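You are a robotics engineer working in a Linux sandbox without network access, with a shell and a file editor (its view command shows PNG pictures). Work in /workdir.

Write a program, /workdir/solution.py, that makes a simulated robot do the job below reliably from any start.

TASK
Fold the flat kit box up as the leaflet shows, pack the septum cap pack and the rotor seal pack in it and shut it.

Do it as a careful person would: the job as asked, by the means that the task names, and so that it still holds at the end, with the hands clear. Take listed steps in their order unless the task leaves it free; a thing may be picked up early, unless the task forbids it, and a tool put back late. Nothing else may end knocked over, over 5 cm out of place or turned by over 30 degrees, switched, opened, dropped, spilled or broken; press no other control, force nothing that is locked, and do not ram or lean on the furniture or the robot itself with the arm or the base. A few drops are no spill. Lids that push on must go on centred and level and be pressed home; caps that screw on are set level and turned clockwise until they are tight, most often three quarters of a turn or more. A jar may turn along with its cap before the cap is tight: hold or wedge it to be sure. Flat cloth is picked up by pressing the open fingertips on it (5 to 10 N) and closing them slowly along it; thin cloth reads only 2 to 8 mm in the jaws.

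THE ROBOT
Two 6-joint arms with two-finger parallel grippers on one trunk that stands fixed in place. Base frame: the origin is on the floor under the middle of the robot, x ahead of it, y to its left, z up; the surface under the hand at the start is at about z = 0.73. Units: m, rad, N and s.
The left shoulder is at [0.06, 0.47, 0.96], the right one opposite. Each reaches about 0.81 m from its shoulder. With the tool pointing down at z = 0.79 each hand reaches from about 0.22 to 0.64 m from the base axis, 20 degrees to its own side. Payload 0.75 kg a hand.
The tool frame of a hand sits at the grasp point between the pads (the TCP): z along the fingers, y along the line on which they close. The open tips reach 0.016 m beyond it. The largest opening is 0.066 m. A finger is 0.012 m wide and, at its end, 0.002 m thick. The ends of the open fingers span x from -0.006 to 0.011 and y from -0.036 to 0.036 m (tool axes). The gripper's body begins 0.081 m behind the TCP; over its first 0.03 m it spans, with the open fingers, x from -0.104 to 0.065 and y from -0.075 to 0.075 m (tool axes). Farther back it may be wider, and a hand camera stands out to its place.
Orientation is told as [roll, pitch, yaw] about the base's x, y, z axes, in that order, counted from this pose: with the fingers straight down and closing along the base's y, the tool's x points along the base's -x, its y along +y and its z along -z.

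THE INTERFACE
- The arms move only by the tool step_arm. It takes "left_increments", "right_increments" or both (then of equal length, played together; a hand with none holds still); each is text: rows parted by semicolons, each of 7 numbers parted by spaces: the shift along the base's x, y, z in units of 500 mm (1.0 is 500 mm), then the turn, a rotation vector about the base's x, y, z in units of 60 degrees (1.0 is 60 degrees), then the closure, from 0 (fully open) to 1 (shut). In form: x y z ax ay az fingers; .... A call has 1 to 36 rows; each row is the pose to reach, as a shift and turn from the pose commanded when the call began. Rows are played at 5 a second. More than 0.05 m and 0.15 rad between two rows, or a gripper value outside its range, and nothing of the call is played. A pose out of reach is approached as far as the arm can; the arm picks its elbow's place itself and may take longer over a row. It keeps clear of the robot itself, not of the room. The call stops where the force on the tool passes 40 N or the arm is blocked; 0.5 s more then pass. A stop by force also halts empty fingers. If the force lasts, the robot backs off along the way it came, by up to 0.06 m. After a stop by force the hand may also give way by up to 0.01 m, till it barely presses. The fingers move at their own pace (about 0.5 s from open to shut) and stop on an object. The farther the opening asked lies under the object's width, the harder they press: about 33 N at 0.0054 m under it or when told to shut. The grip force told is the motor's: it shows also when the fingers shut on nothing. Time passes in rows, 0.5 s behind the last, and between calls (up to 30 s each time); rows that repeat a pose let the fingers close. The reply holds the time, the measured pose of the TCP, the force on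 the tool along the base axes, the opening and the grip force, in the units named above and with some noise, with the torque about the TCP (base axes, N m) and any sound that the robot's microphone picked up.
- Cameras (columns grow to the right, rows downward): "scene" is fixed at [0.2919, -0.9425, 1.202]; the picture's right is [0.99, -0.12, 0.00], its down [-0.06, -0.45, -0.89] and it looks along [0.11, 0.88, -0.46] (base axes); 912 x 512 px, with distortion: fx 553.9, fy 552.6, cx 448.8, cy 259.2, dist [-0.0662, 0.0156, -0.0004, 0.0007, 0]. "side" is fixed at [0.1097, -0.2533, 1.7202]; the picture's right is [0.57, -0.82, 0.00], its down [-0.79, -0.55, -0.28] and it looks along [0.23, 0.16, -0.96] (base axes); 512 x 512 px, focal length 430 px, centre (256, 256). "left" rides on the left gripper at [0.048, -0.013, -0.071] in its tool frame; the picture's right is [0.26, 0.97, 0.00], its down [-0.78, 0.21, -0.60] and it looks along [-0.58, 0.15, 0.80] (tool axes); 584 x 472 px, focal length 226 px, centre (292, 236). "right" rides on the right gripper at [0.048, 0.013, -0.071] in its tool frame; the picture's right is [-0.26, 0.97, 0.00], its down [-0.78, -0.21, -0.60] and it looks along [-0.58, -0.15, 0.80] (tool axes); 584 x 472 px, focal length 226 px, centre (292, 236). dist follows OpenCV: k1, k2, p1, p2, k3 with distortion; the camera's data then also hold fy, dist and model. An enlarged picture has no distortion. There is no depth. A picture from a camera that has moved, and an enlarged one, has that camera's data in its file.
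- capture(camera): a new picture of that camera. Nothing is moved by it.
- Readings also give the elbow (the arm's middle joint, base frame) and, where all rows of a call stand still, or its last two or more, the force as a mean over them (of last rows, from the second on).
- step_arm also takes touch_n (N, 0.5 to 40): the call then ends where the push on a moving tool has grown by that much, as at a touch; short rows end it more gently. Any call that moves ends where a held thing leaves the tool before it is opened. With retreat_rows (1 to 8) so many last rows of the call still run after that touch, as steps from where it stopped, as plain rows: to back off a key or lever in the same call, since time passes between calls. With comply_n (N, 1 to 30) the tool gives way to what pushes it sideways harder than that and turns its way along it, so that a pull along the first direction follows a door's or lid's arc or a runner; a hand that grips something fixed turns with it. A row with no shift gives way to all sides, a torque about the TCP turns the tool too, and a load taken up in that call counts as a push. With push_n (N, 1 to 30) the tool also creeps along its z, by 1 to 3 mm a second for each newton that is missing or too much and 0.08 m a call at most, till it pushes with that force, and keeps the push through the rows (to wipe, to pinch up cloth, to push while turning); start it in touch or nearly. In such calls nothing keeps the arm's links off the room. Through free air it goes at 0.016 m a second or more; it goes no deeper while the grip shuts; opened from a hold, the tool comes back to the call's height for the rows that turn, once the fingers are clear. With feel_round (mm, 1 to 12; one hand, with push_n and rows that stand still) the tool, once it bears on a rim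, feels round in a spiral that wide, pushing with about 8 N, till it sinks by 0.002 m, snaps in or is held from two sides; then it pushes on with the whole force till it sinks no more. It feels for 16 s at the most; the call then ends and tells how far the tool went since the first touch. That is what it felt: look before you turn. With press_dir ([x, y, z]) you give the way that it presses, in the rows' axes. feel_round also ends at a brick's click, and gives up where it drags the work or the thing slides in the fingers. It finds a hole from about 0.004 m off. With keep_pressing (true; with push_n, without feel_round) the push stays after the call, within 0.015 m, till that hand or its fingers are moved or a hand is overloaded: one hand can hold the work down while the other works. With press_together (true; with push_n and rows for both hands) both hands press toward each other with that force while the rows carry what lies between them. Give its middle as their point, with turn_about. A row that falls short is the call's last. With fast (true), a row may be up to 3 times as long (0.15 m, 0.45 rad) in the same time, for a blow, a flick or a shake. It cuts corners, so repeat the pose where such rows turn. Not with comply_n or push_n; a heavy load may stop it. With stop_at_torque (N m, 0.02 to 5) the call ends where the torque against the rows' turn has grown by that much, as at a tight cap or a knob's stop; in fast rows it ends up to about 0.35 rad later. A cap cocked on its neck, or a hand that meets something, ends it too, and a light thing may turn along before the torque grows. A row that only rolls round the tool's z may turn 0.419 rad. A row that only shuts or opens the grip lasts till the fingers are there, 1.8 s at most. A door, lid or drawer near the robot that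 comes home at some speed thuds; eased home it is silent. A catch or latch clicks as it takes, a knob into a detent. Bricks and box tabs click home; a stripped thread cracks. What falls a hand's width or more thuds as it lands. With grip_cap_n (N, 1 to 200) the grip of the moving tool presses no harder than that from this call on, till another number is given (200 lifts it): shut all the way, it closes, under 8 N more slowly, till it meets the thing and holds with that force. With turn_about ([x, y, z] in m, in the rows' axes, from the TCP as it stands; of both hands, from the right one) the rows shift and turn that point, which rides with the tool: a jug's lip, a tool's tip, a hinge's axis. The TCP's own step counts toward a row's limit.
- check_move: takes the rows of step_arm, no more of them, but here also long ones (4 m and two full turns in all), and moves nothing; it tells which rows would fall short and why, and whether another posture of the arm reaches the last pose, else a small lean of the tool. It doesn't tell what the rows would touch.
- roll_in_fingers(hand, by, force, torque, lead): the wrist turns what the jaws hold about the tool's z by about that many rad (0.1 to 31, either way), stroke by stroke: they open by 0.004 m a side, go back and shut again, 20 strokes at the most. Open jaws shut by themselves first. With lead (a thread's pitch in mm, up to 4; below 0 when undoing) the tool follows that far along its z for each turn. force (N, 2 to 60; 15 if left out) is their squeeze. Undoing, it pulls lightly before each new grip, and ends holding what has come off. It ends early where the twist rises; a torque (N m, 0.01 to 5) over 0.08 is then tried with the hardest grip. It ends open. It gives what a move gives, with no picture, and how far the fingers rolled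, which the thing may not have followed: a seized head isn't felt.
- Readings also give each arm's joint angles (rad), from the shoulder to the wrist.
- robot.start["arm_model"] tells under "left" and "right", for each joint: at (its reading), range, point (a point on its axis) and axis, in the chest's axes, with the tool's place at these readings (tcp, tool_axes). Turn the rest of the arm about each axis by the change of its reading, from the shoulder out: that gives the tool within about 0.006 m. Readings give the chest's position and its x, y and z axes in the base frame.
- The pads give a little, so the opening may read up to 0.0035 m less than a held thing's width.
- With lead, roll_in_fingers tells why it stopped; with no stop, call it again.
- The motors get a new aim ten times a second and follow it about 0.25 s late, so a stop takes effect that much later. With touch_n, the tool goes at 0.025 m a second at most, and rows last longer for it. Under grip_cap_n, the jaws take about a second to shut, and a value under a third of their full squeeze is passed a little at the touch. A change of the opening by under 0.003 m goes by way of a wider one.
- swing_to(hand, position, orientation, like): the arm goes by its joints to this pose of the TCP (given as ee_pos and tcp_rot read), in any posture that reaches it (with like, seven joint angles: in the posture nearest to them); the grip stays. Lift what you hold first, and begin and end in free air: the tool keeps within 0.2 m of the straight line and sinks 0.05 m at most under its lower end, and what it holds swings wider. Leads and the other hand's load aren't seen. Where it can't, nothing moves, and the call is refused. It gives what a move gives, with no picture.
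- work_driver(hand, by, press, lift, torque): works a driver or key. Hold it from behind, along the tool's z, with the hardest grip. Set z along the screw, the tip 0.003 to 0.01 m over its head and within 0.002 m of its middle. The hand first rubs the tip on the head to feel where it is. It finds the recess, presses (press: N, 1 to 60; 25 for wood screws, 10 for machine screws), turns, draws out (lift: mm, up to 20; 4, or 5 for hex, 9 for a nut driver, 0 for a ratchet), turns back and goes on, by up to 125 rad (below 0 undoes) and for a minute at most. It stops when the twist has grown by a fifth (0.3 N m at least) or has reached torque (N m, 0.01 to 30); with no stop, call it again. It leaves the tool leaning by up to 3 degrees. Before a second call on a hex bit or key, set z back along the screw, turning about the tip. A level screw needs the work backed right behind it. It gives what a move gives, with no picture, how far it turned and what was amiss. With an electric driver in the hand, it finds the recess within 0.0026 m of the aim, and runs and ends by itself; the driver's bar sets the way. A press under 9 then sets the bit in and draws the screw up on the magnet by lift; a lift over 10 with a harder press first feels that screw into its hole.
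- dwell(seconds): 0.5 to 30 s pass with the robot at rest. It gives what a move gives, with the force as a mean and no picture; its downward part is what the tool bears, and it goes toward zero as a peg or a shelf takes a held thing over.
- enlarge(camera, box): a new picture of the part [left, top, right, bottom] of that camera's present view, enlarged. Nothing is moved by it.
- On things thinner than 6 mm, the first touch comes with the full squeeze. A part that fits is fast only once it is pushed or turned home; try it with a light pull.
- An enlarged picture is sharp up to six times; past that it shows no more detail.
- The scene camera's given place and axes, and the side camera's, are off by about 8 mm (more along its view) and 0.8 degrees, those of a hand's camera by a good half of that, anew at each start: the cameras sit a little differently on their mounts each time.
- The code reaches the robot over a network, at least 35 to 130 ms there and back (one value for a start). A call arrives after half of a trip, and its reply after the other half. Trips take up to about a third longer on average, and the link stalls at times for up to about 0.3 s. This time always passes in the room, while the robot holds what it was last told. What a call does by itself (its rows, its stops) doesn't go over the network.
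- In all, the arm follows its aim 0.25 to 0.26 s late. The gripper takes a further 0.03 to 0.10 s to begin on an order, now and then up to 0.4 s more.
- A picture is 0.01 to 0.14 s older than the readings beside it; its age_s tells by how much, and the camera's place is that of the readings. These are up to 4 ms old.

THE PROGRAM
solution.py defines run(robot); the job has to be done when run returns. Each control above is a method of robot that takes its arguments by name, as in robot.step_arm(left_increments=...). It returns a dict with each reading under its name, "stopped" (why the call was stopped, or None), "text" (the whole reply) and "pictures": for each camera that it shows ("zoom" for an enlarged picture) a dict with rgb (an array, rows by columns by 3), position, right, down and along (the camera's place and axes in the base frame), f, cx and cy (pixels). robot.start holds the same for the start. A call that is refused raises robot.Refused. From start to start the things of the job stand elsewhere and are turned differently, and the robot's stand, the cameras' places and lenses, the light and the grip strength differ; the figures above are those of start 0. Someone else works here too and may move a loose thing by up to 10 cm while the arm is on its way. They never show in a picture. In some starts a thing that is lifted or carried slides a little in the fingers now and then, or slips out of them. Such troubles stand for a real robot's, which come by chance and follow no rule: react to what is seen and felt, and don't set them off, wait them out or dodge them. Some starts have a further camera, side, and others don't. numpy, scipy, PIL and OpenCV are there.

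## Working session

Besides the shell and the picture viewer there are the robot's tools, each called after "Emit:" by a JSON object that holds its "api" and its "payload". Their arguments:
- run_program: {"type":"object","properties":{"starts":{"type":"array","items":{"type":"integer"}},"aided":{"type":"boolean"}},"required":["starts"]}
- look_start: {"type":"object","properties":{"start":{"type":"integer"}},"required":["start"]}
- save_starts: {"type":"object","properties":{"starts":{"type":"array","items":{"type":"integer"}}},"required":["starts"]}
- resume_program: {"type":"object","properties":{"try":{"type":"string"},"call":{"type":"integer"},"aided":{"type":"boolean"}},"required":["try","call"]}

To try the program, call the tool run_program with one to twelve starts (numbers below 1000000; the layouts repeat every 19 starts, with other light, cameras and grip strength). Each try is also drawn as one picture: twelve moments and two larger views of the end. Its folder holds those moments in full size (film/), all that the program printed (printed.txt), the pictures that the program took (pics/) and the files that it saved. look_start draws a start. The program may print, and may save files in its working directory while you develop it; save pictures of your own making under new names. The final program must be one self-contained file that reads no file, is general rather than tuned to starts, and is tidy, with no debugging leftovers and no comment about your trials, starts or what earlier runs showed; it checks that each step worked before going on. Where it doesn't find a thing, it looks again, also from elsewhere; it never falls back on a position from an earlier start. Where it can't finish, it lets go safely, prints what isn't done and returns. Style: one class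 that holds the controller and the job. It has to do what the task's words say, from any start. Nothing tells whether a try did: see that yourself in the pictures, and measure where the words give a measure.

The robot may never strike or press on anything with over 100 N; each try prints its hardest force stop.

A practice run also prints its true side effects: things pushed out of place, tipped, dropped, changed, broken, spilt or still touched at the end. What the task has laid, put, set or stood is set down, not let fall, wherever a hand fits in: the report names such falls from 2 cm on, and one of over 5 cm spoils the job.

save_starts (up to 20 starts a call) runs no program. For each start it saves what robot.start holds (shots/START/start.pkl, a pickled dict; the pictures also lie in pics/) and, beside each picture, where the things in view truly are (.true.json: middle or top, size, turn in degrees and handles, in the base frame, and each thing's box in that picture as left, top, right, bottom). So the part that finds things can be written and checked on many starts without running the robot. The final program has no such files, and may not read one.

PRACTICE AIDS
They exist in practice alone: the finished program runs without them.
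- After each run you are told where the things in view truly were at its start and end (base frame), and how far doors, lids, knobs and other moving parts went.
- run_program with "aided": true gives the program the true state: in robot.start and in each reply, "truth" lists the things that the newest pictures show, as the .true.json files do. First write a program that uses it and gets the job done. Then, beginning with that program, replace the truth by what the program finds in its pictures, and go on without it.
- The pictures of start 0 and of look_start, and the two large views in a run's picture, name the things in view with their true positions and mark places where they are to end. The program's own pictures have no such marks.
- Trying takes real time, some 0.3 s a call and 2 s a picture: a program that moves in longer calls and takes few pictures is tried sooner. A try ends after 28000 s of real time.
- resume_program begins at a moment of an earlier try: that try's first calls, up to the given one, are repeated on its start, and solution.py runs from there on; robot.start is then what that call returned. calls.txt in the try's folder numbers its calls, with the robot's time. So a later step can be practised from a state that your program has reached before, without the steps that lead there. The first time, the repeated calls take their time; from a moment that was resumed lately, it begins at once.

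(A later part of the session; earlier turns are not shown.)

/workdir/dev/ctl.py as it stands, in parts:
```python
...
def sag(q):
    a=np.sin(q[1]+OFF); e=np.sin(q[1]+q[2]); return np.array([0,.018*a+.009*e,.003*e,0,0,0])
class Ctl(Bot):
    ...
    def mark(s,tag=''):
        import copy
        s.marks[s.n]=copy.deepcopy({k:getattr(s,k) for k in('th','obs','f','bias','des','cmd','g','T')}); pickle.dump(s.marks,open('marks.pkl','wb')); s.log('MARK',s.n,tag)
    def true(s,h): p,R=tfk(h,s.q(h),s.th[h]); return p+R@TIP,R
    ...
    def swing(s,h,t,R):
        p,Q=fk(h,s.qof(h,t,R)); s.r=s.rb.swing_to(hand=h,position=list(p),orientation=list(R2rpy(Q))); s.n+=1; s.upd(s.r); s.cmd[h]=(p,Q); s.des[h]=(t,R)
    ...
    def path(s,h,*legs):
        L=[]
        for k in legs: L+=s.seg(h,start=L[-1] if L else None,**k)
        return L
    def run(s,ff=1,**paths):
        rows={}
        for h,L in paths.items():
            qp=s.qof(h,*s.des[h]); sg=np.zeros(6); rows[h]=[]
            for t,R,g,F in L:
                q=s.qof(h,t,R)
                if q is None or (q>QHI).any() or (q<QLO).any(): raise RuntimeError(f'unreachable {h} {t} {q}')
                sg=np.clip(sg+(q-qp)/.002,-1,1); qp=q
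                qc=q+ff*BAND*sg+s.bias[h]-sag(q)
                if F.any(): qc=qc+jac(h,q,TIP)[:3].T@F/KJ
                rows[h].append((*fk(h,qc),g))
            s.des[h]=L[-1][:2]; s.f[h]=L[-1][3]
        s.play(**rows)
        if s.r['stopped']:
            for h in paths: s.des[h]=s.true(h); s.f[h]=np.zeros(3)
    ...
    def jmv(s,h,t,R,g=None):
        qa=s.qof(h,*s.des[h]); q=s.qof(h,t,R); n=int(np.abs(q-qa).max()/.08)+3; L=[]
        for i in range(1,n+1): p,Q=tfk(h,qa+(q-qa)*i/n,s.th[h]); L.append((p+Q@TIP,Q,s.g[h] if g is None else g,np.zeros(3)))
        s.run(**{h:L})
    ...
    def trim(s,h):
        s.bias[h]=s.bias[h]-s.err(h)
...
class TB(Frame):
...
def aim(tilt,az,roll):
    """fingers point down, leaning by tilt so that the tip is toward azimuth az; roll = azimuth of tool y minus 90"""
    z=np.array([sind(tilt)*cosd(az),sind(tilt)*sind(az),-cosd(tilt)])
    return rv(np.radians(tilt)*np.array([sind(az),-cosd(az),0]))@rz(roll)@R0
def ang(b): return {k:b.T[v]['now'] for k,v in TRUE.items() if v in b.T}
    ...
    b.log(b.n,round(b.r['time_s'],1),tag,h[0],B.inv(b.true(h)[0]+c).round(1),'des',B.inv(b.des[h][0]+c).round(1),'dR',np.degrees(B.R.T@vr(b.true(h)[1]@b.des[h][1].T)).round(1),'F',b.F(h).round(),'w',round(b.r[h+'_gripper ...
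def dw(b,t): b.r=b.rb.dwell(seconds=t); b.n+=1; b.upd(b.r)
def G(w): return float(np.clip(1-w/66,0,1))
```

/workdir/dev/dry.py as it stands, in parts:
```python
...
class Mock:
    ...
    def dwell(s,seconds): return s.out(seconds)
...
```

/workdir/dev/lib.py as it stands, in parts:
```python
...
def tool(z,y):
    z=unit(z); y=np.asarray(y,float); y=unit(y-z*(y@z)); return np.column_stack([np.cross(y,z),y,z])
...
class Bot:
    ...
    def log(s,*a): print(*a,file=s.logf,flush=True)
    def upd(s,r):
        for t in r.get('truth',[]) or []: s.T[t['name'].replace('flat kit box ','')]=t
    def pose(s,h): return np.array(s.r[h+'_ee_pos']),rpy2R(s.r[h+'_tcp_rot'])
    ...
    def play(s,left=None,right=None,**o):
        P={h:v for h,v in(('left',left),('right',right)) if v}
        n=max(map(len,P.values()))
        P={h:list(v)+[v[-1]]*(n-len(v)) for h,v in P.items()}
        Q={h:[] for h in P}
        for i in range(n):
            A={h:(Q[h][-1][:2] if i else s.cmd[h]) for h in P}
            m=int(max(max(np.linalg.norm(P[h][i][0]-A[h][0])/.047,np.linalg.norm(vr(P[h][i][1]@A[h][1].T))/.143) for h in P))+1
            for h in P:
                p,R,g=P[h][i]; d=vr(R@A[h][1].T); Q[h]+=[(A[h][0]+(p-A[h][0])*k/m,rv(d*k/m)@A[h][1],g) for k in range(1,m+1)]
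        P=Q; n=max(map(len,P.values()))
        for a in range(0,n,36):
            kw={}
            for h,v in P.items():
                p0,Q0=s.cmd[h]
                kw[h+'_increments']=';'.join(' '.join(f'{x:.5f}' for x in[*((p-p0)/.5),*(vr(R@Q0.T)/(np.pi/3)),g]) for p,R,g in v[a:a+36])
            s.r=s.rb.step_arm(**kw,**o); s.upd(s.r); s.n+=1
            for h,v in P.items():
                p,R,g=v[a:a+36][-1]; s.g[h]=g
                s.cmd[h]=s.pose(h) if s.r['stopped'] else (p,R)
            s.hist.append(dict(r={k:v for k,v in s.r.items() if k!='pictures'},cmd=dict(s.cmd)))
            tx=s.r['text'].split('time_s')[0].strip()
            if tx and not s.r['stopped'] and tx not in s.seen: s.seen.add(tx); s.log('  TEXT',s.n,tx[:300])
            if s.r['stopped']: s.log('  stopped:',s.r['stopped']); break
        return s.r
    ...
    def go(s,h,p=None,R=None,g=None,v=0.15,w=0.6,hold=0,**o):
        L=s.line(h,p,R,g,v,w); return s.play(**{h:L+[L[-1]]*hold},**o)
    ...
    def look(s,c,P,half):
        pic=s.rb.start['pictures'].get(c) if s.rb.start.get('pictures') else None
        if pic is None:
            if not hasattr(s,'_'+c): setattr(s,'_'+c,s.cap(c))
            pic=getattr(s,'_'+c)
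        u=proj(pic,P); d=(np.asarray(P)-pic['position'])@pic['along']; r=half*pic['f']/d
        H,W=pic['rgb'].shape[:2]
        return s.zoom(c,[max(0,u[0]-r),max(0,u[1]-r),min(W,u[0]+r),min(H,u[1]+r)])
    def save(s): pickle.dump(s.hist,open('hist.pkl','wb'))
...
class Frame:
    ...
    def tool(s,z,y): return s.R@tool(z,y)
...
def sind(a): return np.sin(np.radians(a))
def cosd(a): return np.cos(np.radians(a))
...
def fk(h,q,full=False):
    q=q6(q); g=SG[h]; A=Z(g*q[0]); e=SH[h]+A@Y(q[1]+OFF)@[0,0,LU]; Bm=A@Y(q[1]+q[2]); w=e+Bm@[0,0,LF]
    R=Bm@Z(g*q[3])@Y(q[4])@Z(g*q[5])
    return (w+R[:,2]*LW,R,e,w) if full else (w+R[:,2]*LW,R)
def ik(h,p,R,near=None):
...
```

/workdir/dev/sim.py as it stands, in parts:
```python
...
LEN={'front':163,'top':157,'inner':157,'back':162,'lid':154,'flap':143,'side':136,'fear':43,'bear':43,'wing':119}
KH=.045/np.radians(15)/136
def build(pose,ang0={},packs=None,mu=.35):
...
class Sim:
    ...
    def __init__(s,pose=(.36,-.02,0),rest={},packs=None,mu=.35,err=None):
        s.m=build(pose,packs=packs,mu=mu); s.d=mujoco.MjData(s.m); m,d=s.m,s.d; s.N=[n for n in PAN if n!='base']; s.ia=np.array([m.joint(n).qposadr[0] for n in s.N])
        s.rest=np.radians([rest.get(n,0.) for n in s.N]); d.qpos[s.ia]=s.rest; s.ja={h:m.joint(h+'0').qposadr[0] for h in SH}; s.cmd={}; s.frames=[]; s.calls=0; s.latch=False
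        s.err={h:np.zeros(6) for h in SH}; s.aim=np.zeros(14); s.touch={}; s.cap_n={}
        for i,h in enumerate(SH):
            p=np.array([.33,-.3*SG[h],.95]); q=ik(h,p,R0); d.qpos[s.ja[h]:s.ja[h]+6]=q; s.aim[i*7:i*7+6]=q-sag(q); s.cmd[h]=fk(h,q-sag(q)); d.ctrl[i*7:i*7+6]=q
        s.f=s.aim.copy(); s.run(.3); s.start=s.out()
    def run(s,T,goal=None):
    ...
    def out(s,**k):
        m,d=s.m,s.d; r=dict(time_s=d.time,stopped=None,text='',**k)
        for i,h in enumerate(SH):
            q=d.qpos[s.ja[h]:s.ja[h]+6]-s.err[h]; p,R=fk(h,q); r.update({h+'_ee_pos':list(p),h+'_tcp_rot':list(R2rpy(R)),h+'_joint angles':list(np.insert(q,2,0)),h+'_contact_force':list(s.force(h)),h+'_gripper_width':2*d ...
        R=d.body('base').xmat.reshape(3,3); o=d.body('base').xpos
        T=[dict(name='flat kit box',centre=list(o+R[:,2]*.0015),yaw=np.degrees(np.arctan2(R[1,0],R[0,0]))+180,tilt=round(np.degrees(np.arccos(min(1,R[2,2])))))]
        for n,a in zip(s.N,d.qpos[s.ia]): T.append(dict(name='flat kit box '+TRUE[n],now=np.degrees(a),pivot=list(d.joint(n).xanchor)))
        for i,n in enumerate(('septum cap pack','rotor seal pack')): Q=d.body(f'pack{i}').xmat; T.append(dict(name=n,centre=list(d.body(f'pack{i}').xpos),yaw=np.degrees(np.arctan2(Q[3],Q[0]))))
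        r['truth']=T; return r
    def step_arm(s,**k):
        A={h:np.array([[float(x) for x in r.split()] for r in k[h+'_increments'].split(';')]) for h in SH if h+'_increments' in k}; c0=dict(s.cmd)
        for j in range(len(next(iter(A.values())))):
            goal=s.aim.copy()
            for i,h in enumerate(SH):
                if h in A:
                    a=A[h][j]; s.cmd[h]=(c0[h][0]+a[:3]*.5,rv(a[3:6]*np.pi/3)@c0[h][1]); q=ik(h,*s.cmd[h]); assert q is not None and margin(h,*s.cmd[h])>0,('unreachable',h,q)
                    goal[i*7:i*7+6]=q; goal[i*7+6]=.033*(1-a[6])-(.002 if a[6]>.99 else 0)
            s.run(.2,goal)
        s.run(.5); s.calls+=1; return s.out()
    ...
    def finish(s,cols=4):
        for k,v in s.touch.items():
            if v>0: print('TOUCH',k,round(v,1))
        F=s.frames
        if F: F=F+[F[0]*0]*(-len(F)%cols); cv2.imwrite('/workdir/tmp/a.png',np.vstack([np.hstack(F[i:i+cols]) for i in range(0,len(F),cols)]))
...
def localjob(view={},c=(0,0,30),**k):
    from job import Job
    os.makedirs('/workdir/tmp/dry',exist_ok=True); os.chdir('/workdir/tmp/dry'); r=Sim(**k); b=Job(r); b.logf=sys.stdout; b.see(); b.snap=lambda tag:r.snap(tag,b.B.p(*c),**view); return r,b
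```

```bash
cd /workdir/dev; python - <<'E'
s=open('sim.py').read()
s=s.replace("s.aim[i*7:i*7+6]=q-sag(q); s.cmd[h]=fk(h,q-sag(q)); d.ctrl[i*7:i*7+6]=q","s.aim[i*7:i*7+6]=q; s.cmd[h]=fk(h,q); d.ctrl[i*7:i*7+6]=q")
s=s.replace("s.f=s.aim.copy(); s.run(.3); s.start=s.out()","s.f=s.aim.copy(); s.start=s.out(); mujoco.mj_forward(m,d); s.start=s.out()").replace("s.f=s.aim.copy(); s.start=s.out(); mujoco","s.f=s.aim.copy(); mujoco")
s=s.replace("KH=.045/","KH=.03/")
s=s.replace("c0=dict(s.cmd)\n","c0=dict(s.cmd)\n        for i,h in enumerate(SH):\n            if h in A and 'grip_cap_n' in k: s.m.actuator_forcerange[i*7+6]=np.array([-2,2])*min(25,k['grip_cap_n'])\n")
open('sim.py','w').write(s)
s=open('ctl.py').read()
s=s.replace("def run(s,ff=1,**paths):","def run(s,ff=1,opt={},**paths):").replace("s.play(**rows)","s.play(**rows,**opt)")
open('ctl.py','w').write(s)
E
cat > job.py <<'E'
from ctl import *
OTHER={'left':'right','right':'left'}
class Job(Ctl):
    snap=lambda s,*a,**k:None
    def see(s):
        if not hasattr(s.rb,'snap'): s.cap('side')
        s.B=TB(s,False); s.A=ang(s)
    def st(s,h,tag=''): st(s,s.B,h,tag)
    def P(s,h,x,y,z,az=0,wd=0,f=0,rho=0,lean=0,cmd=None,flip=False,**k):
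        """pad of finger f (+1: the one toward az, -1, 0: middle) at (x,y), its lowest point at z; rho raises finger +1; lean: tip away from own shoulder"""
        d=np.array([cosd(az),sind(az),0]); e=np.array([-d[1],d[0],0]); out=s.B.R.T@np.array([.6,SG[h]*.8,0]); e*=np.sign(e@out)
        yv=d*cosd(rho)+[0,0,sind(rho)]; zv=(d*sind(rho)-[0,0,cosd(rho)])*cosd(lean)+e*sind(lean)
        R=tool(zv,yv)
        if (R[:,0]@e>0)!=flip: R=tool(zv,-yv)
        p=np.array([x,y,z+6*abs(R[2,0])])-f*yv*wd/2
        return dict(t=s.B.p(*p),R=s.B.R@R,g=G(wd if cmd is None else cmd),**k)
    def do(s,h,*legs,**opt): s.run(opt=opt,**{h:s.path(h,*legs)})
    def up(s,h,z=90):
        t=s.des[h][0].copy(); t[2]=max(t[2],.73+z/1000); s.do(h,dict(F=[0,0,0]),dict(t=t))
    def to(s,h,k,z=90):
        s.up(h,z); t=k['t'].copy(); t[2]=max(t[2],.73+z/1000); s.jmv(h,t,k['R'],k['g']); s.do(h,dict(k,t=k['t']+[0,0,.006],v=.1)); s.trim(h)
    def park(s,h): s.up(h); s.jmv(h,np.array([.33,-.3*SG[h],.93]),R0)
    def hold(s,h,x,y,z=3,F=12,**k):
        k={'wd':66,'lean':35,**k}; s.to(h,s.P(h,x,y,z+3,**k)); s.do(h,s.P(h,x,y,z,v=.03,**k),dict(F=[0,0,-F]))
    def drag(s,h,pose,at=(0,0),**k):
        s.hold(h,*at,**{'lean':15,**k}); t,R=s.des[h]; E=Z(pose[2]-s.B.pose[2]); o=np.array([*pose[:2],.73])
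        s.do(h,dict(t=o+E@(t-s.B.o),R=E@R,v=.06,w=.3),dict(n=2)); s.up(h,40); s.see()
    def flap(s,h,az,at,along,**o):
        """pose maker for a flap whose hinge lies at distance `at` toward az"""
        d=np.array([cosd(az),sind(az)]); c=d*at+np.abs(d[::-1])*along
        return lambda u,z,**k:s.P(h,*(c+d*u),z,az=az,**{**o,**k})
    def width(s,h): return s.r[h+'_gripper_width']*1000
    def lift(s,h,Q,W,top=50):
        s.to(h,Q(W-63,7,f=-1,wd=66,rho=-3.5))
        s.do(h,Q(W-63,3.5,f=-1,wd=66,rho=-3.5,v=.03,F=[0,0,-10])); s.st(h,'down')
        s.do(h,Q(W-63,3,f=-1,wd=63,rho=-3,cmd=66),dict(g=G(55),n=4),grip_cap_n=7); s.st(h,'closed')
        d=s.width(h)+.5-W
        def pa(a,**k):
            e=edge(W,a)-[-d,3]; rho=np.degrees(np.arctan2(e[1],e[0]))
            return Q(-d,3+1.5*sind(rho),f=-1,rho=rho,wd=np.linalg.norm(e),cmd=40,**k),rho
        s.do(h,pa(5,w=.1)[0],pa(10,w=.2)[0]); s.st(h,'10')
        A=[a for a in range(20,100,6) if pa(a)[1]<top]
        s.do(h,*[pa(a,w=.4)[0] for a in A]); s.st(h,'lifted'); s.snap('lifted')
        s.do(h,*[pa(a,w=.6)[0] for a in A[::-1] if a>=A[-1]*.55]); s.letgo(h,Q,d)
    def letgo(s,h,Q,d):
        R=s.B.R.T@s.des[h][1]; rho=np.degrees(np.arcsin(abs(R[2,1]))); w=s.width(h); n=max(1,int((66-w)/6))
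        s.do(h,*[Q(-d,3+1.5*sind(rho*(1-k/n)),f=-1,rho=rho*(1-k/n),wd=w+(66-w)*k/n,w=.7) for k in range(1,n+1)],dict(F=[0,0,0]),Q(-d,8,f=-1,wd=66),grip_cap_n=200); s.st(h,'let go')
    def over(s,h,Q,W,a0,top,rmax=48,rend=40):
        d=62-edge(W,a0)[0]; ov=edge(W,a0)[1]-3; I=np.array([-d,3]); T=[]; free=None
        for a in np.arange(a0,top+.1,.5):
            e=edge(W,a)-I
            if not free:
                rho=np.degrees(np.arctan2(e[1],e[0])-np.arcsin(min(1,ov/np.linalg.norm(e))))
                if rho>rmax: break
                if a-rho>58: free=(a,rho)
            else: rho=free[1]+(max(rend,free[1])-free[1])*min(1,(a-free[0])/(min(top,125)-free[0]))
            T.append((a,rho,e@[cosd(rho),sind(rho)] if a-rho<90 else (1.5+d*sind(a)+1.5*cosd(a))/sind(a-rho)))
        s.do(h,Q(-d,8,f=-1,wd=66,v=.05)); s.do(h,Q(-d,3,f=-1,wd=66,v=.03,F=[0,0,-10]))
        L=[]; c=66
        for a,rho,w in T[:-1:4]+T[-1:]:
            if w-1.5<c-3.3: c=w-1.5
            if a==T[-1][0] and 0<c-(w-1.5)<3.3: c-=3.3
            if not L or G(c)!=L[-1]['g'] or rho>last+4: L.append(Q(-d,3+1.5*sind(rho),f=-1,rho=rho,wd=w,cmd=c)); last=rho
        s.do(h,*L,dict(n=4),grip_cap_n=10); s.st(h,f'over {T[-1][0]:.0f} d={d:.0f}'); s.snap('over'); s.letgo(h,Q,d)
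    def fold(s,h,name,az,at,along,W,top,want,**o):
        s.see(); Q=s.flap(h,az,at,along,**o)
        if s.A[name]<15: s.lift(h,Q,W); s.see()
        for i in range(3):
            if s.A[name]>want or s.A[name]<15: break
            s.over(h,Q,W,s.A[name],top); s.see()
        s.up(h)
    def side(s,sg): s.fold('right','side'+'+-'[sg<0],90-90*sg,81.5,-20,47.8,136,65)
    def wing(s,sg): s.fold('right','wing'+'+-'[sg<0],90-90*sg,76.7,-200,39.3,155,75)
    def tuck(s): s.fold('right','flap',-90,252.4,0,38.6,155,75)
def edge(W,a): return np.array([W*cosd(a)+1.5*sind(a),1.5+W*sind(a)-1.5*cosd(a)])
E
cat > t1.py <<'E'
from sim import *
r,b=localjob(dict(az=80,el=20,half=.22),pose=(.375,-.09,0))
b.side(1); b.side(-1)
r.finish()
E
time python t1.py
```

```text
4 7.6 down r [ 98.4 -21.4   2.2] des [ 99.2 -20.    1.5] dR [-0.5  0.1  0.1] F [-2. -2. 11.] w 65.5 2  [0. 0. 2.] 0
5 9.1 closed r [100.6 -21.5   1.6] des [ 97.8 -20.    1.4] dR [ 0.  -0.3 -0. ] F [ 2.  0. 11.] w 58.3 7  [1. 0. 2.] 0
6 10.8 10 r [101.  -21.6   5.5] des [ 99.7 -20.    5.8] dR [ 0.2  0.2 -0.3] F [ 1.  0. 11.] w 56.4 7 side+=10 fear+=-1 [0. 0. 2.] 0
7 14.5 lifted r [ 90.3 -23.5  21.6] des [ 87.9 -20.   24.1] dR [ 0.1  0.5 -0.5] F [2. 1. 9.] w 44.2 7 side+=51 [-7. -1.  2.] 0
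9 18.3 let go r [103.7 -21.4   5.9] des [103.5 -20.    8. ] dR [-0.1  0.1 -0.2] F [0. 0. 0.] w 66.0 0 side+=22 fear+=-1 [-8. -1.  2.] 0
12 24.0 over 86 d=17 r [ 80.1 -20.5  21.4] des [ 80.8 -20.   22.2] dR [ 0.   0.2 -0.2] F [-0. -0. 11.] w 47.0 0 side+=88 [0. 0. 2.] 0
13 26.5 let go r [ 96.2 -21.3   5.2] des [ 97.5 -20.    8. ] dR [-0.1  0.3 -0.1] F [0. 0. 0.] w 66.0 0 side+=44 [-0. -0.  2.] 0
16 32.8 over 136 d=27 r [ 65.  -21.3   9.5] des [ 62.  -20.   10.1] dR [-0.1 -0.3  0.1] F [2. 1. 7.] w 16.6 3 side+=130 fear+=-4 bear+=-4 [-1. -0.  2.] 0
17 35.5 let go r [ 88.1 -22.2   5.8] des [ 87.7 -20.    8. ] dR [-0.1  0.2 -0.2] F [0. 0. 0.] w 66.0 0 side+=70 [-2. -1.  2.] 0
22 42.6 down r [-100.6  -22.2    1.9] des [-99.2 -20.    1.5] dR [-0.5  0.4 -0.2] F [-0. -2. 12.] w 66.0 0 side+=70 [-0. -0.  2.] 0
23 44.1 closed r [-101.6  -22.1    1.5] des [-97.8 -20.    1.4] dR [-0.6  0.4 -0. ] F [-2. -2. 14.] w 59.4 7 side+=70 [-2.  0.  2.] 0
24 45.8 10 r [-102.   -21.7    5.6] des [-99.1 -20.    5.8] dR [-0.6  0.   0.3] F [-2. -2. 12.] w 57.5 7 side+=70 side-=10 fear-=-1 [-2.  1.  2.] 0
25 49.5 lifted r [-95.  -21.2  21.7] des [-87.4 -20.   24.1] dR [-1.   0.3  1.3] F [-3. -1. 10.] w 44.2 7 side+=70 side-=51 [2. 0. 2.] 0
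27 53.3 let go r [-103.6  -19.8    6.7] des [-102.4  -20.     8. ] dR [-0.1  0.   0.2] F [0. 0. 0.] w 66.0 0 side+=70 side-=22 fear-=-1 [6. 2. 2.] 0
30 59.0 over 86 d=17 r [-82.6 -21.7  21.7] des [-80.7 -20.   22.1] dR [-0.4  0.1  0.5] F [-1. -1. 11.] w 47.6 2 side+=70 side-=83 [0. 0. 2.] 0
31 61.5 let go r [-98.5 -19.7   6.7] des [-97.4 -20.    8. ] dR [-0.   0.   0.1] F [0. 0. 0.] w 66.0 0 side+=70 side-=42 [0. 0. 2.] 0
34 67.6 over 136 d=25 r [-65.8 -21.7   9.3] des [-63.2 -20.    9.8] dR [-0.5  0.4  0.4] F [-0. -0. 10.] w 16.3 3 side+=70 side-=131 fear-=-4 bear-=-4 [0. 0. 2.] 0
35 70.3 let go r [-90.7 -19.4   6.7] des [-89.2 -20.    8. ] dR [-0.   0.   0.1] F [0. 0. 0.] w 66.0 0 side+=70 side-=70 [1. 1. 2.] 0
real	0m15.083s
user	0m14.407s
sys	0m0.258s
```

```bash
cd /workdir/dev; sed -i 's/v=.03,F=\[0,0,-10\])); s.st(h,.down.)/v=.03,F=[0,0,-11])); s.st(h,"down")/; s/grip_cap_n=7/grip_cap_n=5/' job.py
cat > t1.py <<'E'
from sim import *
r,b=localjob(dict(az=80,el=20,half=.22),pose=(.373,-.091,.28))
b.drag('right',(.375,-.09,0),(0,-50))
b.side(1); b.wing(-1); b.tuck()
r.finish()
E
python t1.py | cut -c1-170; cat > ../solution.py <<'E'
import sys; sys.path.insert(0,'/workdir/dev')
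from job import *
def run(robot):
    b=Job(robot,('012_start4',37)); b.see()
    b.drag('right',(.375,-.09,0),(0,-50)); b.log(b.B.pose)
    b.side(1); b.side(-1); b.mark()
    b.wing(1); b.wing(-1); b.tuck(); b.look('scene',b.B.p(0,-80,15),.25)
    b.drag('right',(.35,-.19,-.4),(0,-20)); b.log(b.B.pose); b.park('right')
E
cd ..; python dev/dry.py 4 012_start4 37
```

```text
10 19.4 down r [ 97.8 -20.8   2.3] des [ 99.2 -20.    1.5] dR [-0.3  0.3  0.1] F [-2. -2. 12.] w 65.4 2  [ 0. -0.  2.] 0
11 20.9 closed r [100.1 -20.9   1.6] des [ 97.8 -20.    1.4] dR [-0.  -0.4  0. ] F [ 2.  1. 11.] w 58.5 5  [0. 0. 2.] 0
12 22.6 10 r [100.3 -21.    5.5] des [ 99.6 -20.    5.8] dR [ 0.1  0.1 -0.2] F [ 1.  1. 12.] w 57.1 5 side+=10 fear+=-1 [ 0. -0.  2.] 0
13 26.3 lifted r [ 85.  -22.1  18.4] des [ 87.8 -20.   24.1] dR [ 0.1  1.  -0.4] F [-1. -1. 11.] w 38.8 4 side+=17 fear+=-1 [-6. -1.  2.] 0
15 29.7 let go r [102.7 -22.5   5.1] des [103.3 -20.    8. ] dR [-0.2  0.3 -0.2] F [0. 0. 0.] w 66.0 0 side+=17 fear+=-1 [-6. -1.  2.] 0
18 35.4 over 79 d=16 r [ 83.4 -20.9  21.8] des [ 82.8 -20.   23.1] dR [ 0.1  0.2 -0. ] F [2. 1. 9.] w 48.0 3 side+=72 [-6. -1.  2.] 0
19 38.1 let go r [ 97.6 -22.    5. ] des [ 98.7 -20.    8. ] dR [-0.2  0.3 -0.1] F [0. 0. 0.] w 66.0 0 side+=35 [-7. -1.  2.] 0
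22 44.8 over 136 d=22 r [ 66.8 -21.1   8.6] des [ 65.6 -20.    9. ] dR [-0.1 -0.1  0. ] F [1. 1. 9.] w 14.5 3 side+=130 fear+=-3 bear+=-4 [-1. -0.  2.] 0
23 47.5 let go r [ 92.  -22.1   5.5] des [ 92.6 -20.    8. ] dR [-0.1  0.2 -0.2] F [0. 0. 0.] w 66.0 0 side+=70 [-2. -1.  2.] 0
28 56.0 down r [ -89.1 -200.5    1.6] des [ -85.9 -200.     1.5] dR [-0.1  0.8 -0.1] F [-0. -1. 24.] w 65.9 0 side+=70 [-0.  0.  2.] 0
29 57.5 closed r [ -87.3 -200.5    1.5] des [ -84.5 -200.     1.4] dR [-0.1  0.5 -0.2] F [-2. -1. 15.] w 58.6 5 side+=70 [-0. -0.  2.] 0
30 59.0 10 r [ -87.4 -200.4    4.8] des [ -86.3 -200.     5. ] dR [-0.1  0.1 -0.1] F [-1. -1. 11.] w 57.4 5 side+=70 wing-=10 [-0. -0.  2.] 0
31 61.7 lifted r [ -77.7 -200.5   19.6] des [ -73.  -200.    22.1] dR [-0.1  0.8  0.4] F [-3. -1. 10.] w 41.2 4 side+=70 wing-=59 [2. 1. 2.] 0
33 65.3 let go r [ -90.3 -199.2    7. ] des [ -89.9 -200.     8. ] dR [-0.   0.   0.2] F [0. 0. 0.] w 66.0 0 side+=70 wing-=28 [5. 3. 2.] 0
36 72.6 over 155 d=27 r [ -65.8 -199.1   16.3] des [ -55. -200.    8.] dR [0.2 3.2 0.7] F [-5. -2. 19.] w 33.6 10 side+=70 wing-=69 [19.  3.  2.] 0
37 74.9 let go r [ -83.6 -199.2    6.9] des [ -83.2 -200.     8. ] dR [-0.   0.   0.2] F [0. 0. 0.] w 66.0 0 side+=70 wing-=35 [20.  3.  2.] 0
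40 81.4 over 155 d=29 r [ -58.1 -200.     8. ] des [ -52.9 -200.     8.4] dR [0.1 1.3 0.3] F [-2. -1. 10.] w 12.2 3 side+=70 wing-=141 [2. 1. 2.] 0
41 84.1 let go r [ -80.9 -199.5    6.9] des [ -80.6 -200.     8. ] dR [-0.   0.   0.1] F [0. 0. 0.] w 66.0 0 side+=70 wing-=76 [3. 1. 2.] 0
46 92.8 down r [  -2.4 -261.3    2. ] des [  -0.  -260.9    1.5] dR [-0.2  0.6  0.2] F [-4. -1. 14.] w 65.7 1 side+=70 wing-=76 [0. 0. 2.] 0
47 94.3 closed r [  -2.2 -263.7    1.5] des [   0.  -259.5    1.4] dR [-0.3  0.5  0. ] F [-1. -2. 10.] w 58.5 5 side+=70 wing-=76 [ 0. -2.  2.] 0
48 95.8 10 r [  -1.8 -264.1    4.6] des [   0.  -261.3    5. ] dR [ 0.3  0.4 -0.3] F [-0. -1. 12.] w 56.8 5 flap=9 side+=70 wing-=76 [ 0. -2.  2.] 0
49 98.5 lifted r [  -2.  -254.9   18. ] des [   0.  -248.2   21.7] dR [ 0.4  0.1 -1.2] F [ 1. -1.  9.] w 38.7 4 flap=24 side+=70 wing-=76 [1. 2. 2.] 0
51 102.1 let go r [  -0.5 -266.1    6.5] des [  -0. -265.    8.] dR [ 0.   0.1 -0.2] F [0. 0. 0.] w 66.0 0 flap=24 side+=70 wing-=76 [1. 4. 2.] 0
54 109.4 over 155 d=26 r [  -0.8 -232.1    8.7] des [   0.  -230.6    8.3] dR [-0.5  0.  -0.3] F [ 0.  0. 10.] w 10.2 3 flap=135 side+=70 wing-=76 [1. 8. 2.] 0
55 112.3 let go r [  -0.8 -260.7    6.4] des [   0.  -259.4    8. ] dR [ 0.   0.1 -0.2] F [0. 0. 0.] w 66.0 0 flap=71 side+=70 wing-=76 [1. 8. 2.] 0
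58 119.2 over 155 d=48 r [  -1.6 -214.4   10.5] des [   0.  -213.2   11.2] dR [ 0.1  0.2 -0.5] F [-0. -1. 11.] w 20.5 0 flap=155 side+=70 wing-=76 [0. 0. 2.] 0
59 121.7 let go r [  -0.2 -239.1    6.7] des [   0.  -237.6    8. ] dR [-0.   0.1 -0.2] F [0. 0. 0.] w 66.0 0 flap=85 side+=70 wing-=76 [0. 0. 2.] 0
dry ok: calls 79 time 126
```

Emit:
{"api": "resume_program", "payload": {"try": "012_start4", "call": 37, "aided": true}}

```text
start 4: the program ran to its end; ended at 212 s after 74 calls; force stops 4, the hardest at 88 N; side effects: none; picture: runs/024_start4/film.png
truly, at the start (base frame, m): flat kit box middle [0.373, -0.091, 0.731], turned -164.0 degrees; septum cap pack middle [0.349, 0.176, 0.742], turned -64.0 degrees; flat kit box inside top [0.374, -0.093, 0.733], turned -164.0 degrees; rotor seal pack middle [0.469, 0.15, 0.741], turned 113.0 degrees; flat kit box right side middle [0.272, -0.121, 0.731], turned to -0.0 degrees (shut 90.0, open 0.0); flat kit box front wall middle [0.346, 0.001, 0.731], turned to -0.0 degrees (shut 90.0, open 0.0); flat kit box back wall middle [0.4, -0.183, 0.731], turned to -0.0 degrees (shut 90.0, open 0.0); flat kit box right front ear middle [0.245, -0.027, 0.731], turned to -0.0 degrees (shut 90.0, open 0.0); flat kit box right back ear middle [0.298, -0.212, 0.731], turned to 0.0 degrees (shut 90.0, open 0.0); flat kit box wall top middle [0.339, 0.027, 0.731], turned to -0.0 degrees (shut 90.0, open 0.0); flat kit box left side middle [0.475, -0.062, 0.731], turned to -0.0 degrees (shut 90.0, open 0.0); flat kit box inner wall middle [0.331, 0.053, 0.731], turned to 0.0 degrees (shut 90.0, open 0.0); flat kit box left front ear middle [0.447, 0.032, 0.731], turned to -0.0 degrees (shut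 90.0, open 0.0); flat kit box left back ear middle [0.501, -0.153, 0.731], turned to 0.0 degrees (shut 90.0, open 0.0); flat kit box lid middle [0.425, -0.27, 0.731], turned to 0.0 degrees (shut 90.0, open 0.0); flat kit box right lid wing middle [0.335, -0.3, 0.731], turned to 0.0 degrees (shut 90.0, open 0.0)
truly, at the end (base frame, m): flat kit box middle [0.322, -0.168, 0.731], turned -168.0 degrees; septum cap pack middle [0.349, 0.176, 0.742], turned -64.0 degrees; flat kit box inside top [0.323, -0.169, 0.733], turned -168.0 degrees; rotor seal pack middle [0.469, 0.15, 0.741], turned 113.0 degrees; flat kit box right back ear middle [0.254, -0.279, 0.754], turned to -0.1 degrees (shut 90.0, open 0.0); flat kit box back wall middle [0.342, -0.262, 0.732], turned to 0.0 degrees (shut 90.0, open 0.0); flat kit box lid middle [0.36, -0.35, 0.732], turned to -0.0 degrees (shut 90.0, open 0.0); flat kit box right lid wing middle [0.268, -0.372, 0.732], turned to 0.2 degrees (shut 90.0, open 0.0); flat kit box right side middle [0.235, -0.186, 0.754], turned to 70.7 degrees (shut 90.0, open 0.0); flat kit box left back ear middle [0.445, -0.239, 0.732], turned to 0.2 degrees (shut 90.0, open 0.0); flat kit box left lid wing middle [0.454, -0.334, 0.732], turned to 0.3 degrees (shut 90.0, open 0.0); flat kit box lid flap middle [0.378, -0.434, 0.732], turned to -0.0 degrees (shut 90.0, open 0.0); flat kit box left side middle [0.426, -0.146, 0.732], turned to 2.1 degrees (shut 90.0, open 0.0); flat kit box right front ear middle [0.215, -0.091, 0.754], turned to -0.1 degrees (shut 90.0, open 0.0); flat kit box front wall middle [0.303, -0.074, 0.732], turned to 0.1 degrees (shut 90.0, open 0.0); flat kit box wall top middle [0.297, -0.047, 0.732], turned to -0.0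 degrees (shut 90.0, open 0.0)
truly, parts that move: flat kit box right side turns from 90 (shut) to 0 (open) degrees: -0 at the start, -0 to 138.3 on the way, 70.7 at the end; flat kit box front wall turns from 90 (shut) to 0 (open) degrees: -0 at the start, -0 to 0.5 on the way, 0.1 at the end; flat kit box back wall turns from 90 (shut) to 0 (open) degrees: -0 at the start, -0.2 to 0.2 on the way, 0 at the end; flat kit box right front ear turns from 90 (shut) to 0 (open) degrees: -0 at the start, -7.4 to 0.1 on the way, -0.1 at the end; flat kit box right back ear turns from 90 (shut) to 0 (open) degrees: 0 at the start, -7.3 to 0.2 on the way, -0.1 at the end; flat kit box wall top turns from 90 (shut) to 0 (open) degrees: -0 at the start, -0.1 to -0 on the way, -0 at the end; flat kit box left side turns from 90 (shut) to 0 (open) degrees: -0 at the start, -0 to 9.8 on the way, 2.1 at the end; flat kit box inner wall turns from 90 (shut) to 0 (open) degrees: 0 at the start, 0 to 0 on the way, -0 at the end
```

```bash
cd /workdir; tail -n +1 runs/024_start4/log.txt | cut -c1-190
```

```text
[ 0.368  -0.091   0.2783]
47 84.4 down r [100.1 -21.9   0.8] des [ 99.2 -20.    1.5] dR [-0.3 -0.2 -0.1] F [-6. -6. 18.] w 64.9 0  [0. 0. 1.] 0
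48 86.6 closed r [ 99.4 -21.7   0.6] des [ 97.8 -20.    1.4] dR [-0.1 -0.6 -0.2] F [15. 15. 10.] w 58.8 6  [0. 0. 1.] 0
49 88.3 10 r [ 99.4 -21.9   5.4] des [ 99.4 -20.    5.8] dR [ 0.5 -0.  -0.3] F [13. 12. 10.] w 58.4 5 side+=10 [0. 0. 1.] 0
50 92.1 lifted r [ 80.3 -23.6  16.6] des [ 87.6 -20.   24.1] dR [ 1.7  2.4 -1.9] F [ 4.  4. 18.] w 38.4 0 side+=2 [-1.  0.  1.] 0
52 95.6 let go r [ 99.8 -20.9   4.1] des [103. -20.   8.] dR [-0.   0.6  0. ] F [ 2.  1. -7.] w 65.9 0 side+=2 [-4.  0.  1.] 0
57 104.0 down r [-103.7  -25.1    1. ] des [-99.2 -20.    1.5] dR [-0.6  0.8 -0.1] F [ -8. -17.  32.] w 65.9 0 side+=2 [0. 0. 1.] 0
58 106.1 closed r [-99.4 -23.2   1.6] des [-97.8 -20.    1.4] dR [-0.6  0.8 -0.8] F [ -8. -14.  26.] w 58.0 6 side+=2 [1. 1. 1.] 0
59 107.9 10 r [-98.9 -23.    5.2] des [-99.8 -20.    5.8] dR [-0.8 -0.1 -0.8] F [ -7. -12.  20.] w 57.3 5 side+=2 side-=9 [1. 1. 1.] 0
60 111.6 lifted r [-86.2 -21.8  22.7] des [-88.  -20.   24.1] dR [-2.4 -2.1  2.1] F [-16. -14.  27.] w 51.7 4 side+=2 side-=60 [1. 2. 1.] 0
62 115.7 let go r [-104.3  -19.4    6.5] des [-103.8  -20.     8. ] dR [-0.3 -0.1 -0.4] F [ 6.  9. -8.] w 65.5 0 side+=2 side-=28 [6. 3. 2.] 0
65 121.8 over 96 d=19 r [-78.  -18.2  21.4] des [-77.6 -20.   20.7] dR [-1.5 -1.8  2.4] F [-9. -6. 24.] w 49.5 8 side+=2 side-=82 [1. 1. 1.] 0
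66 124.3 let go r [-95.5 -19.4   5.7] des [-95.6 -20.    8. ] dR [-0.3  0.1 -0.3] F [ 6.  8. -9.] w 66.0 0 side+=2 side-=40 [3. 0. 1.] 0
69 130.6 over 136 d=25 r [-62.3 -18.7   8.2] des [-63.6 -20.    9.6] dR [-1.7 -1.6  2. ] F [-14. -12.  22.] w 16.8 7 side+=2 side-=138 fear-=-7 bear-=-7 [0. 0. 1.] 0
70 133.4 let go r [-92.4 -19.7   5.3] des [-89.8 -20.    8. ] dR [-0.6  0.3 -0.3] F [ 4.  7. -8.] w 65.6 0 side+=2 side-=72 [ 2. -2.  1.] 0
MARK 71 
75 140.4 down r [  85.  -198.2   -0.1] des [  85.9 -200.     1.5] dR [ 0.1 -0.2  0. ] F [-10.  -4.  18.] w 64.8 0 side+=2 side-=72 [0. 0. 1.] 0
76 146.8 closed r [  84.3 -199.5    0.2] des [  84.5 -200.     1.4] dR [-0.1 -0.4 -0.1] F [13.  6.  6.] w 61.1 5 side+=2 side-=72 [-1.  0.  2.] 0
77 148.3 10 r [  82.9 -199.4    3.1] des [  85. -200.    5.] dR [ 0.2  0.1 -0.2] F [14.  7.  7.] w 60.7 4 side+=2 wing+=10 side-=72 [-1.  0.  2.] 0
78 151.4 lifted r [  65.3 -199.4   15.3] des [  71.7 -200.    22. ] dR [ 0.6  2.2 -0.6] F [ 4.  2. 18.] w 37.3 0 side+=2 side-=72 [-0. -1.  2.] 0
80 154.2 let go r [  71.6 -198.2   14.1] des [  87.4 -200.     8. ] dR [  0.8 -32.   -0.5] F [-5. -2.  8.] w 44.8 0 side+=2 side-=72 [-0. -1.  2.] 0
  stopped: stopped in row 4 (right hand): the force on the tool passed its limit at 88 N (the readings are from after the stop); the commanded pose is now the measured one
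  stopped: stopped in row 4 (right hand): the force on the tool passed its limit at 53 N (the readings are from after the stop); the commanded pose is now the measured one
85 162.7 down r [-115.1 -202.4   11.5] des [-115.1 -202.4   11.5] dR [0. 0. 0.] F [-2. -3.  6.] w 65.9 0 side+=2 side-=71 [0. 0. 2.] 0
86 163.4 closed r [-112.6 -201.7   11.9] des [ -84.5 -200.     1.4] dR [ -0.6 -16.4   2.5] F [-7. -5.  3.] w 65.8 0 side+=2 side-=71 [0. 0. 2.] 0
87 165.3 10 r [-110.9 -202.4   12.7] des [ -82.7 -200.     5. ] dR [ -0.4 -16.5   2.4] F [-1.  0. -3.] w 40.8 0 side+=2 side-=71 [0. 0. 2.] 0
88 168.2 lifted r [ -93.4 -204.1   32.1] des [ -67.4 -200.    22.6] dR [  1.4 -18.1   2.5] F [-9. -4.  2.] w 40.8 0 side+=2 side-=71 [0. 0. 2.] 0
90 172.1 let go r [-112.4 -201.7   19.9] des [ -82.7 -200.     8. ] dR [ -0.3 -16.8   2.9] F [ 7.  4. -7.] w 65.9 0 side+=2 side-=71 [0. 0. 2.] 0
95 181.3 down r [  17.6 -285.5    3.3] des [   0.  -260.9    1.5] dR [-4.3 -7.3 -1.2] F [-6. -2.  6.] w 65.9 0 side+=2 side-=71 [ 1. -0.  2.] 0
96 183.3 closed r [  16.8 -282.     3.6] des [  -0.  -259.5    1.4] dR [-4.2 -7.  -1.6] F [-5. -1.  2.] w 54.3 0 side+=2 side-=71 [ 1. -1.  2.] 0
97 185.4 10 r [  12.2 -276.6    9.9] des [  -0.  -263.4    5. ] dR [-1.8 -4.1 -1. ] F [-1. -1.  3.] w 41.4 0 side+=2 side-=71 [ 0. -2.  2.] 0
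  stopped: stopped in row 10 (right hand): the force on the tool passed its limit at 40 N (the readings are from after the stop); the commanded pose is now the measured one
98 187.9 lifted r [ -14.9 -253.7   13.2] des [ -14.9 -253.7   13.2] dR [0. 0. 0.] F [ 9.  5. -2.] w 42.8 0 side+=2 side-=71 [-16.  18.   2.] 0
  stopped: stopped in row 6 (right hand): the force on the tool passed its limit at 40 N (the readings are from after the stop); the commanded pose is now the measured one
100 192.2 let go r [  51.5 -277.9   10.1] des [  -0.  -269.2    8. ] dR [14.9 -8.2 -3.6] F [ 1.  0. -9.] w 66.3 0 side+=2 side-=71 [ 1. 34.  2.] 0
[ 0.322  -0.168   0.2038]
```

```bash
cd /workdir; sed -n '48,53p;76,84p' runs/024_start4/calls.txt | cut -c1-330; cat runs/024_start4/printed.txt | head; find runs -name hist.pkl
```

```text
48 86.6 s step_arm
49 88.3 s step_arm
50 92.1 s step_arm
51 93.7 s step_arm
52 95.6 s step_arm
53 97.0 s step_arm
76 146.8 s step_arm
77 148.3 s step_arm
78 151.4 s step_arm
79 153.0 s step_arm
80 154.2 s step_arm
81 155.7 s step_arm
82 156.6 s step_arm
83 159.8 s step_arm
84 161.2 s step_arm
runs/005_start4/hist.pkl
runs/010_start4/hist.pkl
runs/012_start4/hist.pkl
runs/010_start17/hist.pkl
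runs/009_start15/hist.pkl
runs/007_start15/hist.pkl
runs/004_start4/hist.pkl
runs/006_start15/hist.pkl
runs/008_start15/hist.pkl
```

```bash
cd /workdir/dev; python - <<'E'
s=open('lib.py').read()
s=s.replace("""            tx=s.r['text'].split('time_s')[0].strip()
            if tx and not s.r['stopped'] and tx not in s.seen: s.seen.add(tx); s.log('  TEXT',s.n,tx[:300])
""","""            tx=' | '.join(l for l in s.r['text'].split('\\n') if l and not l.startswith(('time_s','left_','right_','chest')))
            if tx and not s.r['stopped']: s.log('  TEXT',s.n,tx[:400])
            s.hist[-1].update(n=s.n,rows={h:v[a:a+36] for h,v in P.items()},opt=o); s.save()
""")
s=s.replace("s.log('  stopped:',s.r['stopped'])","s.log('  stopped:',s.n,s.r['stopped'][:110])")
open('lib.py','w').write(s)
s=open('ctl.py').read()
s=s.replace("def dw(b,t): b.r=b.rb.dwell(seconds=t); b.n+=1; b.upd(b.r)","def dw(b,t): b.r=b.rb.dwell(seconds=t); b.n+=1; b.upd(b.r); b.hist.append(dict(n=b.n,r={k:v for k,v in b.r.items() if k!='pictures'},cmd=dict(b.cmd),rows={},opt={}))")
open('ctl.py','w').write(s)
E
cat > ../solution.py <<'E'
import sys; sys.path.insert(0,'/workdir/dev')
from job import *
def run(robot):
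    b=Job(robot,('024_start4',71)); b.see(); h='right'
    b.lift(h,b.flap(h,0,76.7,-200),39.3); b.log(b.r['text'][:200],list(b.r))
    t,R=b.true(h); b.cmd[h]=b.pose(h); b.go(h,b.cmd[h][0]+[0,0,.15])
    b.log('ID',b.n); rng=np.random.default_rng(0)
    for t in((.30,-.25,.83),(.45,-.1,.83),(.4,-.35,.83)):
        b.swing(h,np.array(t),aim(20,50,90)); q=ik(h,*b.cmd[h])
        def jm(d,n):
            nonlocal q
            b.play(right=[(*fk(h,q+d*k/n),0) for k in range(1,n+1)]); q=q+d
        for j in range(4):
            d=rng.choice([-1,1],6)*np.array([.08,.04,.04,.15,.15,.15])
            for sg,n in((1,2),(-1,8)):
                jm(d*sg,n*2); dw(b,1)
                if j==0: dw(b,4)
            jm(d*.04,1); jm(d*.04,1); jm(d*.1,1); jm(-d*.18,1)
    b.save()
E
cd ..; python dev/dry.py 4 024_start4 71
```

```text
dry ok: calls 116 time 176
```

Emit:
{"api": "resume_program", "payload": {"try": "024_start4", "call": 71, "aided": true}}

```text
start 4: the program ran to its end; ended at 326 s after 115 calls; force stops 0; side effects: none; picture: runs/025_start4/film.png
truly, at the start (base frame, m): flat kit box middle [0.373, -0.091, 0.731], turned -164.0 degrees; septum cap pack middle [0.349, 0.176, 0.742], turned -64.0 degrees; flat kit box inside top [0.374, -0.093, 0.733], turned -164.0 degrees; rotor seal pack middle [0.469, 0.15, 0.741], turned 113.0 degrees; flat kit box right side middle [0.272, -0.121, 0.731], turned to -0.0 degrees (shut 90.0, open 0.0); flat kit box front wall middle [0.346, 0.001, 0.731], turned to -0.0 degrees (shut 90.0, open 0.0); flat kit box back wall middle [0.4, -0.183, 0.731], turned to -0.0 degrees (shut 90.0, open 0.0); flat kit box right front ear middle [0.245, -0.027, 0.731], turned to -0.0 degrees (shut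 90.0, open 0.0); flat kit box right back ear middle [0.298, -0.212, 0.731], turned to 0.0 degrees (shut 90.0, open 0.0); flat kit box wall top middle [0.339, 0.027, 0.731], turned to -0.0 degrees (shut 90.0, open 0.0); flat kit box left side middle [0.475, -0.062, 0.731], turned to -0.0 degrees (shut 90.0, open 0.0); flat kit box inner wall middle [0.331, 0.053, 0.731], turned to 0.0 degrees (shut 90.0, open 0.0); flat kit box left front ear middle [0.447, 0.032, 0.731], turned to -0.0 degrees (shut 90.0, open 0.0); flat kit box left back ear middle [0.501, -0.153, 0.731], turned to 0.0 degrees (shut 90.0, open 0.0); flat kit box lid middle [0.425, -0.27, 0.731], turned to 0.0 degrees (shut 90.0, open 0.0); flat kit box right lid wing middle [0.335, -0.3, 0.731], turned to 0.0 degrees (shut 90.0, open 0.0)
truly, at the end (base frame, m): flat kit box middle [0.361, -0.093, 0.732], turned -164.0 degrees; septum cap pack middle [0.349, 0.176, 0.742], turned -64.0 degrees; flat kit box inside top [0.361, -0.094, 0.733], turned -164.0 degrees; rotor seal pack middle [0.469, 0.15, 0.741], turned 113.0 degrees; flat kit box lid flap middle [0.434, -0.355, 0.732], turned to 0.4 degrees (shut 90.0, open 0.0); flat kit box lid middle [0.411, -0.272, 0.731], turned to 0.1 degrees (shut 90.0, open 0.0); flat kit box right lid wing middle [0.32, -0.301, 0.732], turned to 0.7 degrees (shut 90.0, open 0.0); flat kit box left lid wing middle [0.503, -0.25, 0.732], turned to 0.6 degrees (shut 90.0, open 0.0); flat kit box back wall middle [0.387, -0.185, 0.732], turned to -0.1 degrees (shut 90.0, open 0.0); flat kit box right back ear middle [0.286, -0.213, 0.738], turned to 0.1 degrees (shut 90.0, open 0.0); flat kit box left back ear middle [0.488, -0.156, 0.732], turned to 0.3 degrees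 (shut 90.0, open 0.0); flat kit box right side middle [0.26, -0.121, 0.738], turned to 15.0 degrees (shut 90.0, open 0.0); leaflet middle [0.696, -0.304, 0.863], turned -86.0 degrees; flat kit box left side middle [0.463, -0.064, 0.732], turned to 1.5 degrees (shut 90.0, open 0.0); flat kit box inner wall middle [0.321, 0.052, 0.732], turned to -0.0 degrees (shut 90.0, open 0.0); flat kit box wall top middle [0.328, 0.026, 0.732], turned to -0.1 degrees (shut 90.0, open 0.0)
truly, parts that move: flat kit box right side turns from 90 (shut) to 0 (open) degrees: -0 at the start, -0 to 80 on the way, 15 at the end; flat kit box front wall turns from 90 (shut) to 0 (open) degrees: -0 at the start, -0 to 0.4 on the way, 0.3 at the end; flat kit box back wall turns from 90 (shut) to 0 (open) degrees: -0 at the start, -0.1 to 0.2 on the way, -0.1 at the end; flat kit box right front ear turns from 90 (shut) to 0 (open) degrees: -0 at the start, -0 to 0.1 on the way, 0.1 at the end; flat kit box right back ear turns from 90 (shut) to 0 (open) degrees: 0 at the start, 0 to 0.1 on the way, 0.1 at the end; flat kit box wall top turns from 90 (shut) to 0 (open) degrees: -0 at the start, -0.1 to -0 on the way, -0.1 at the end; flat kit box left side turns from 90 (shut) to 0 (open) degrees: -0 at the start, -0 to 9.1 on the way, 1.5 at the end; flat kit box inner wall turns from 90 (shut) to 0 (open) degrees: 0 at the start, 0 to 0 on the way, -0 at the end
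```

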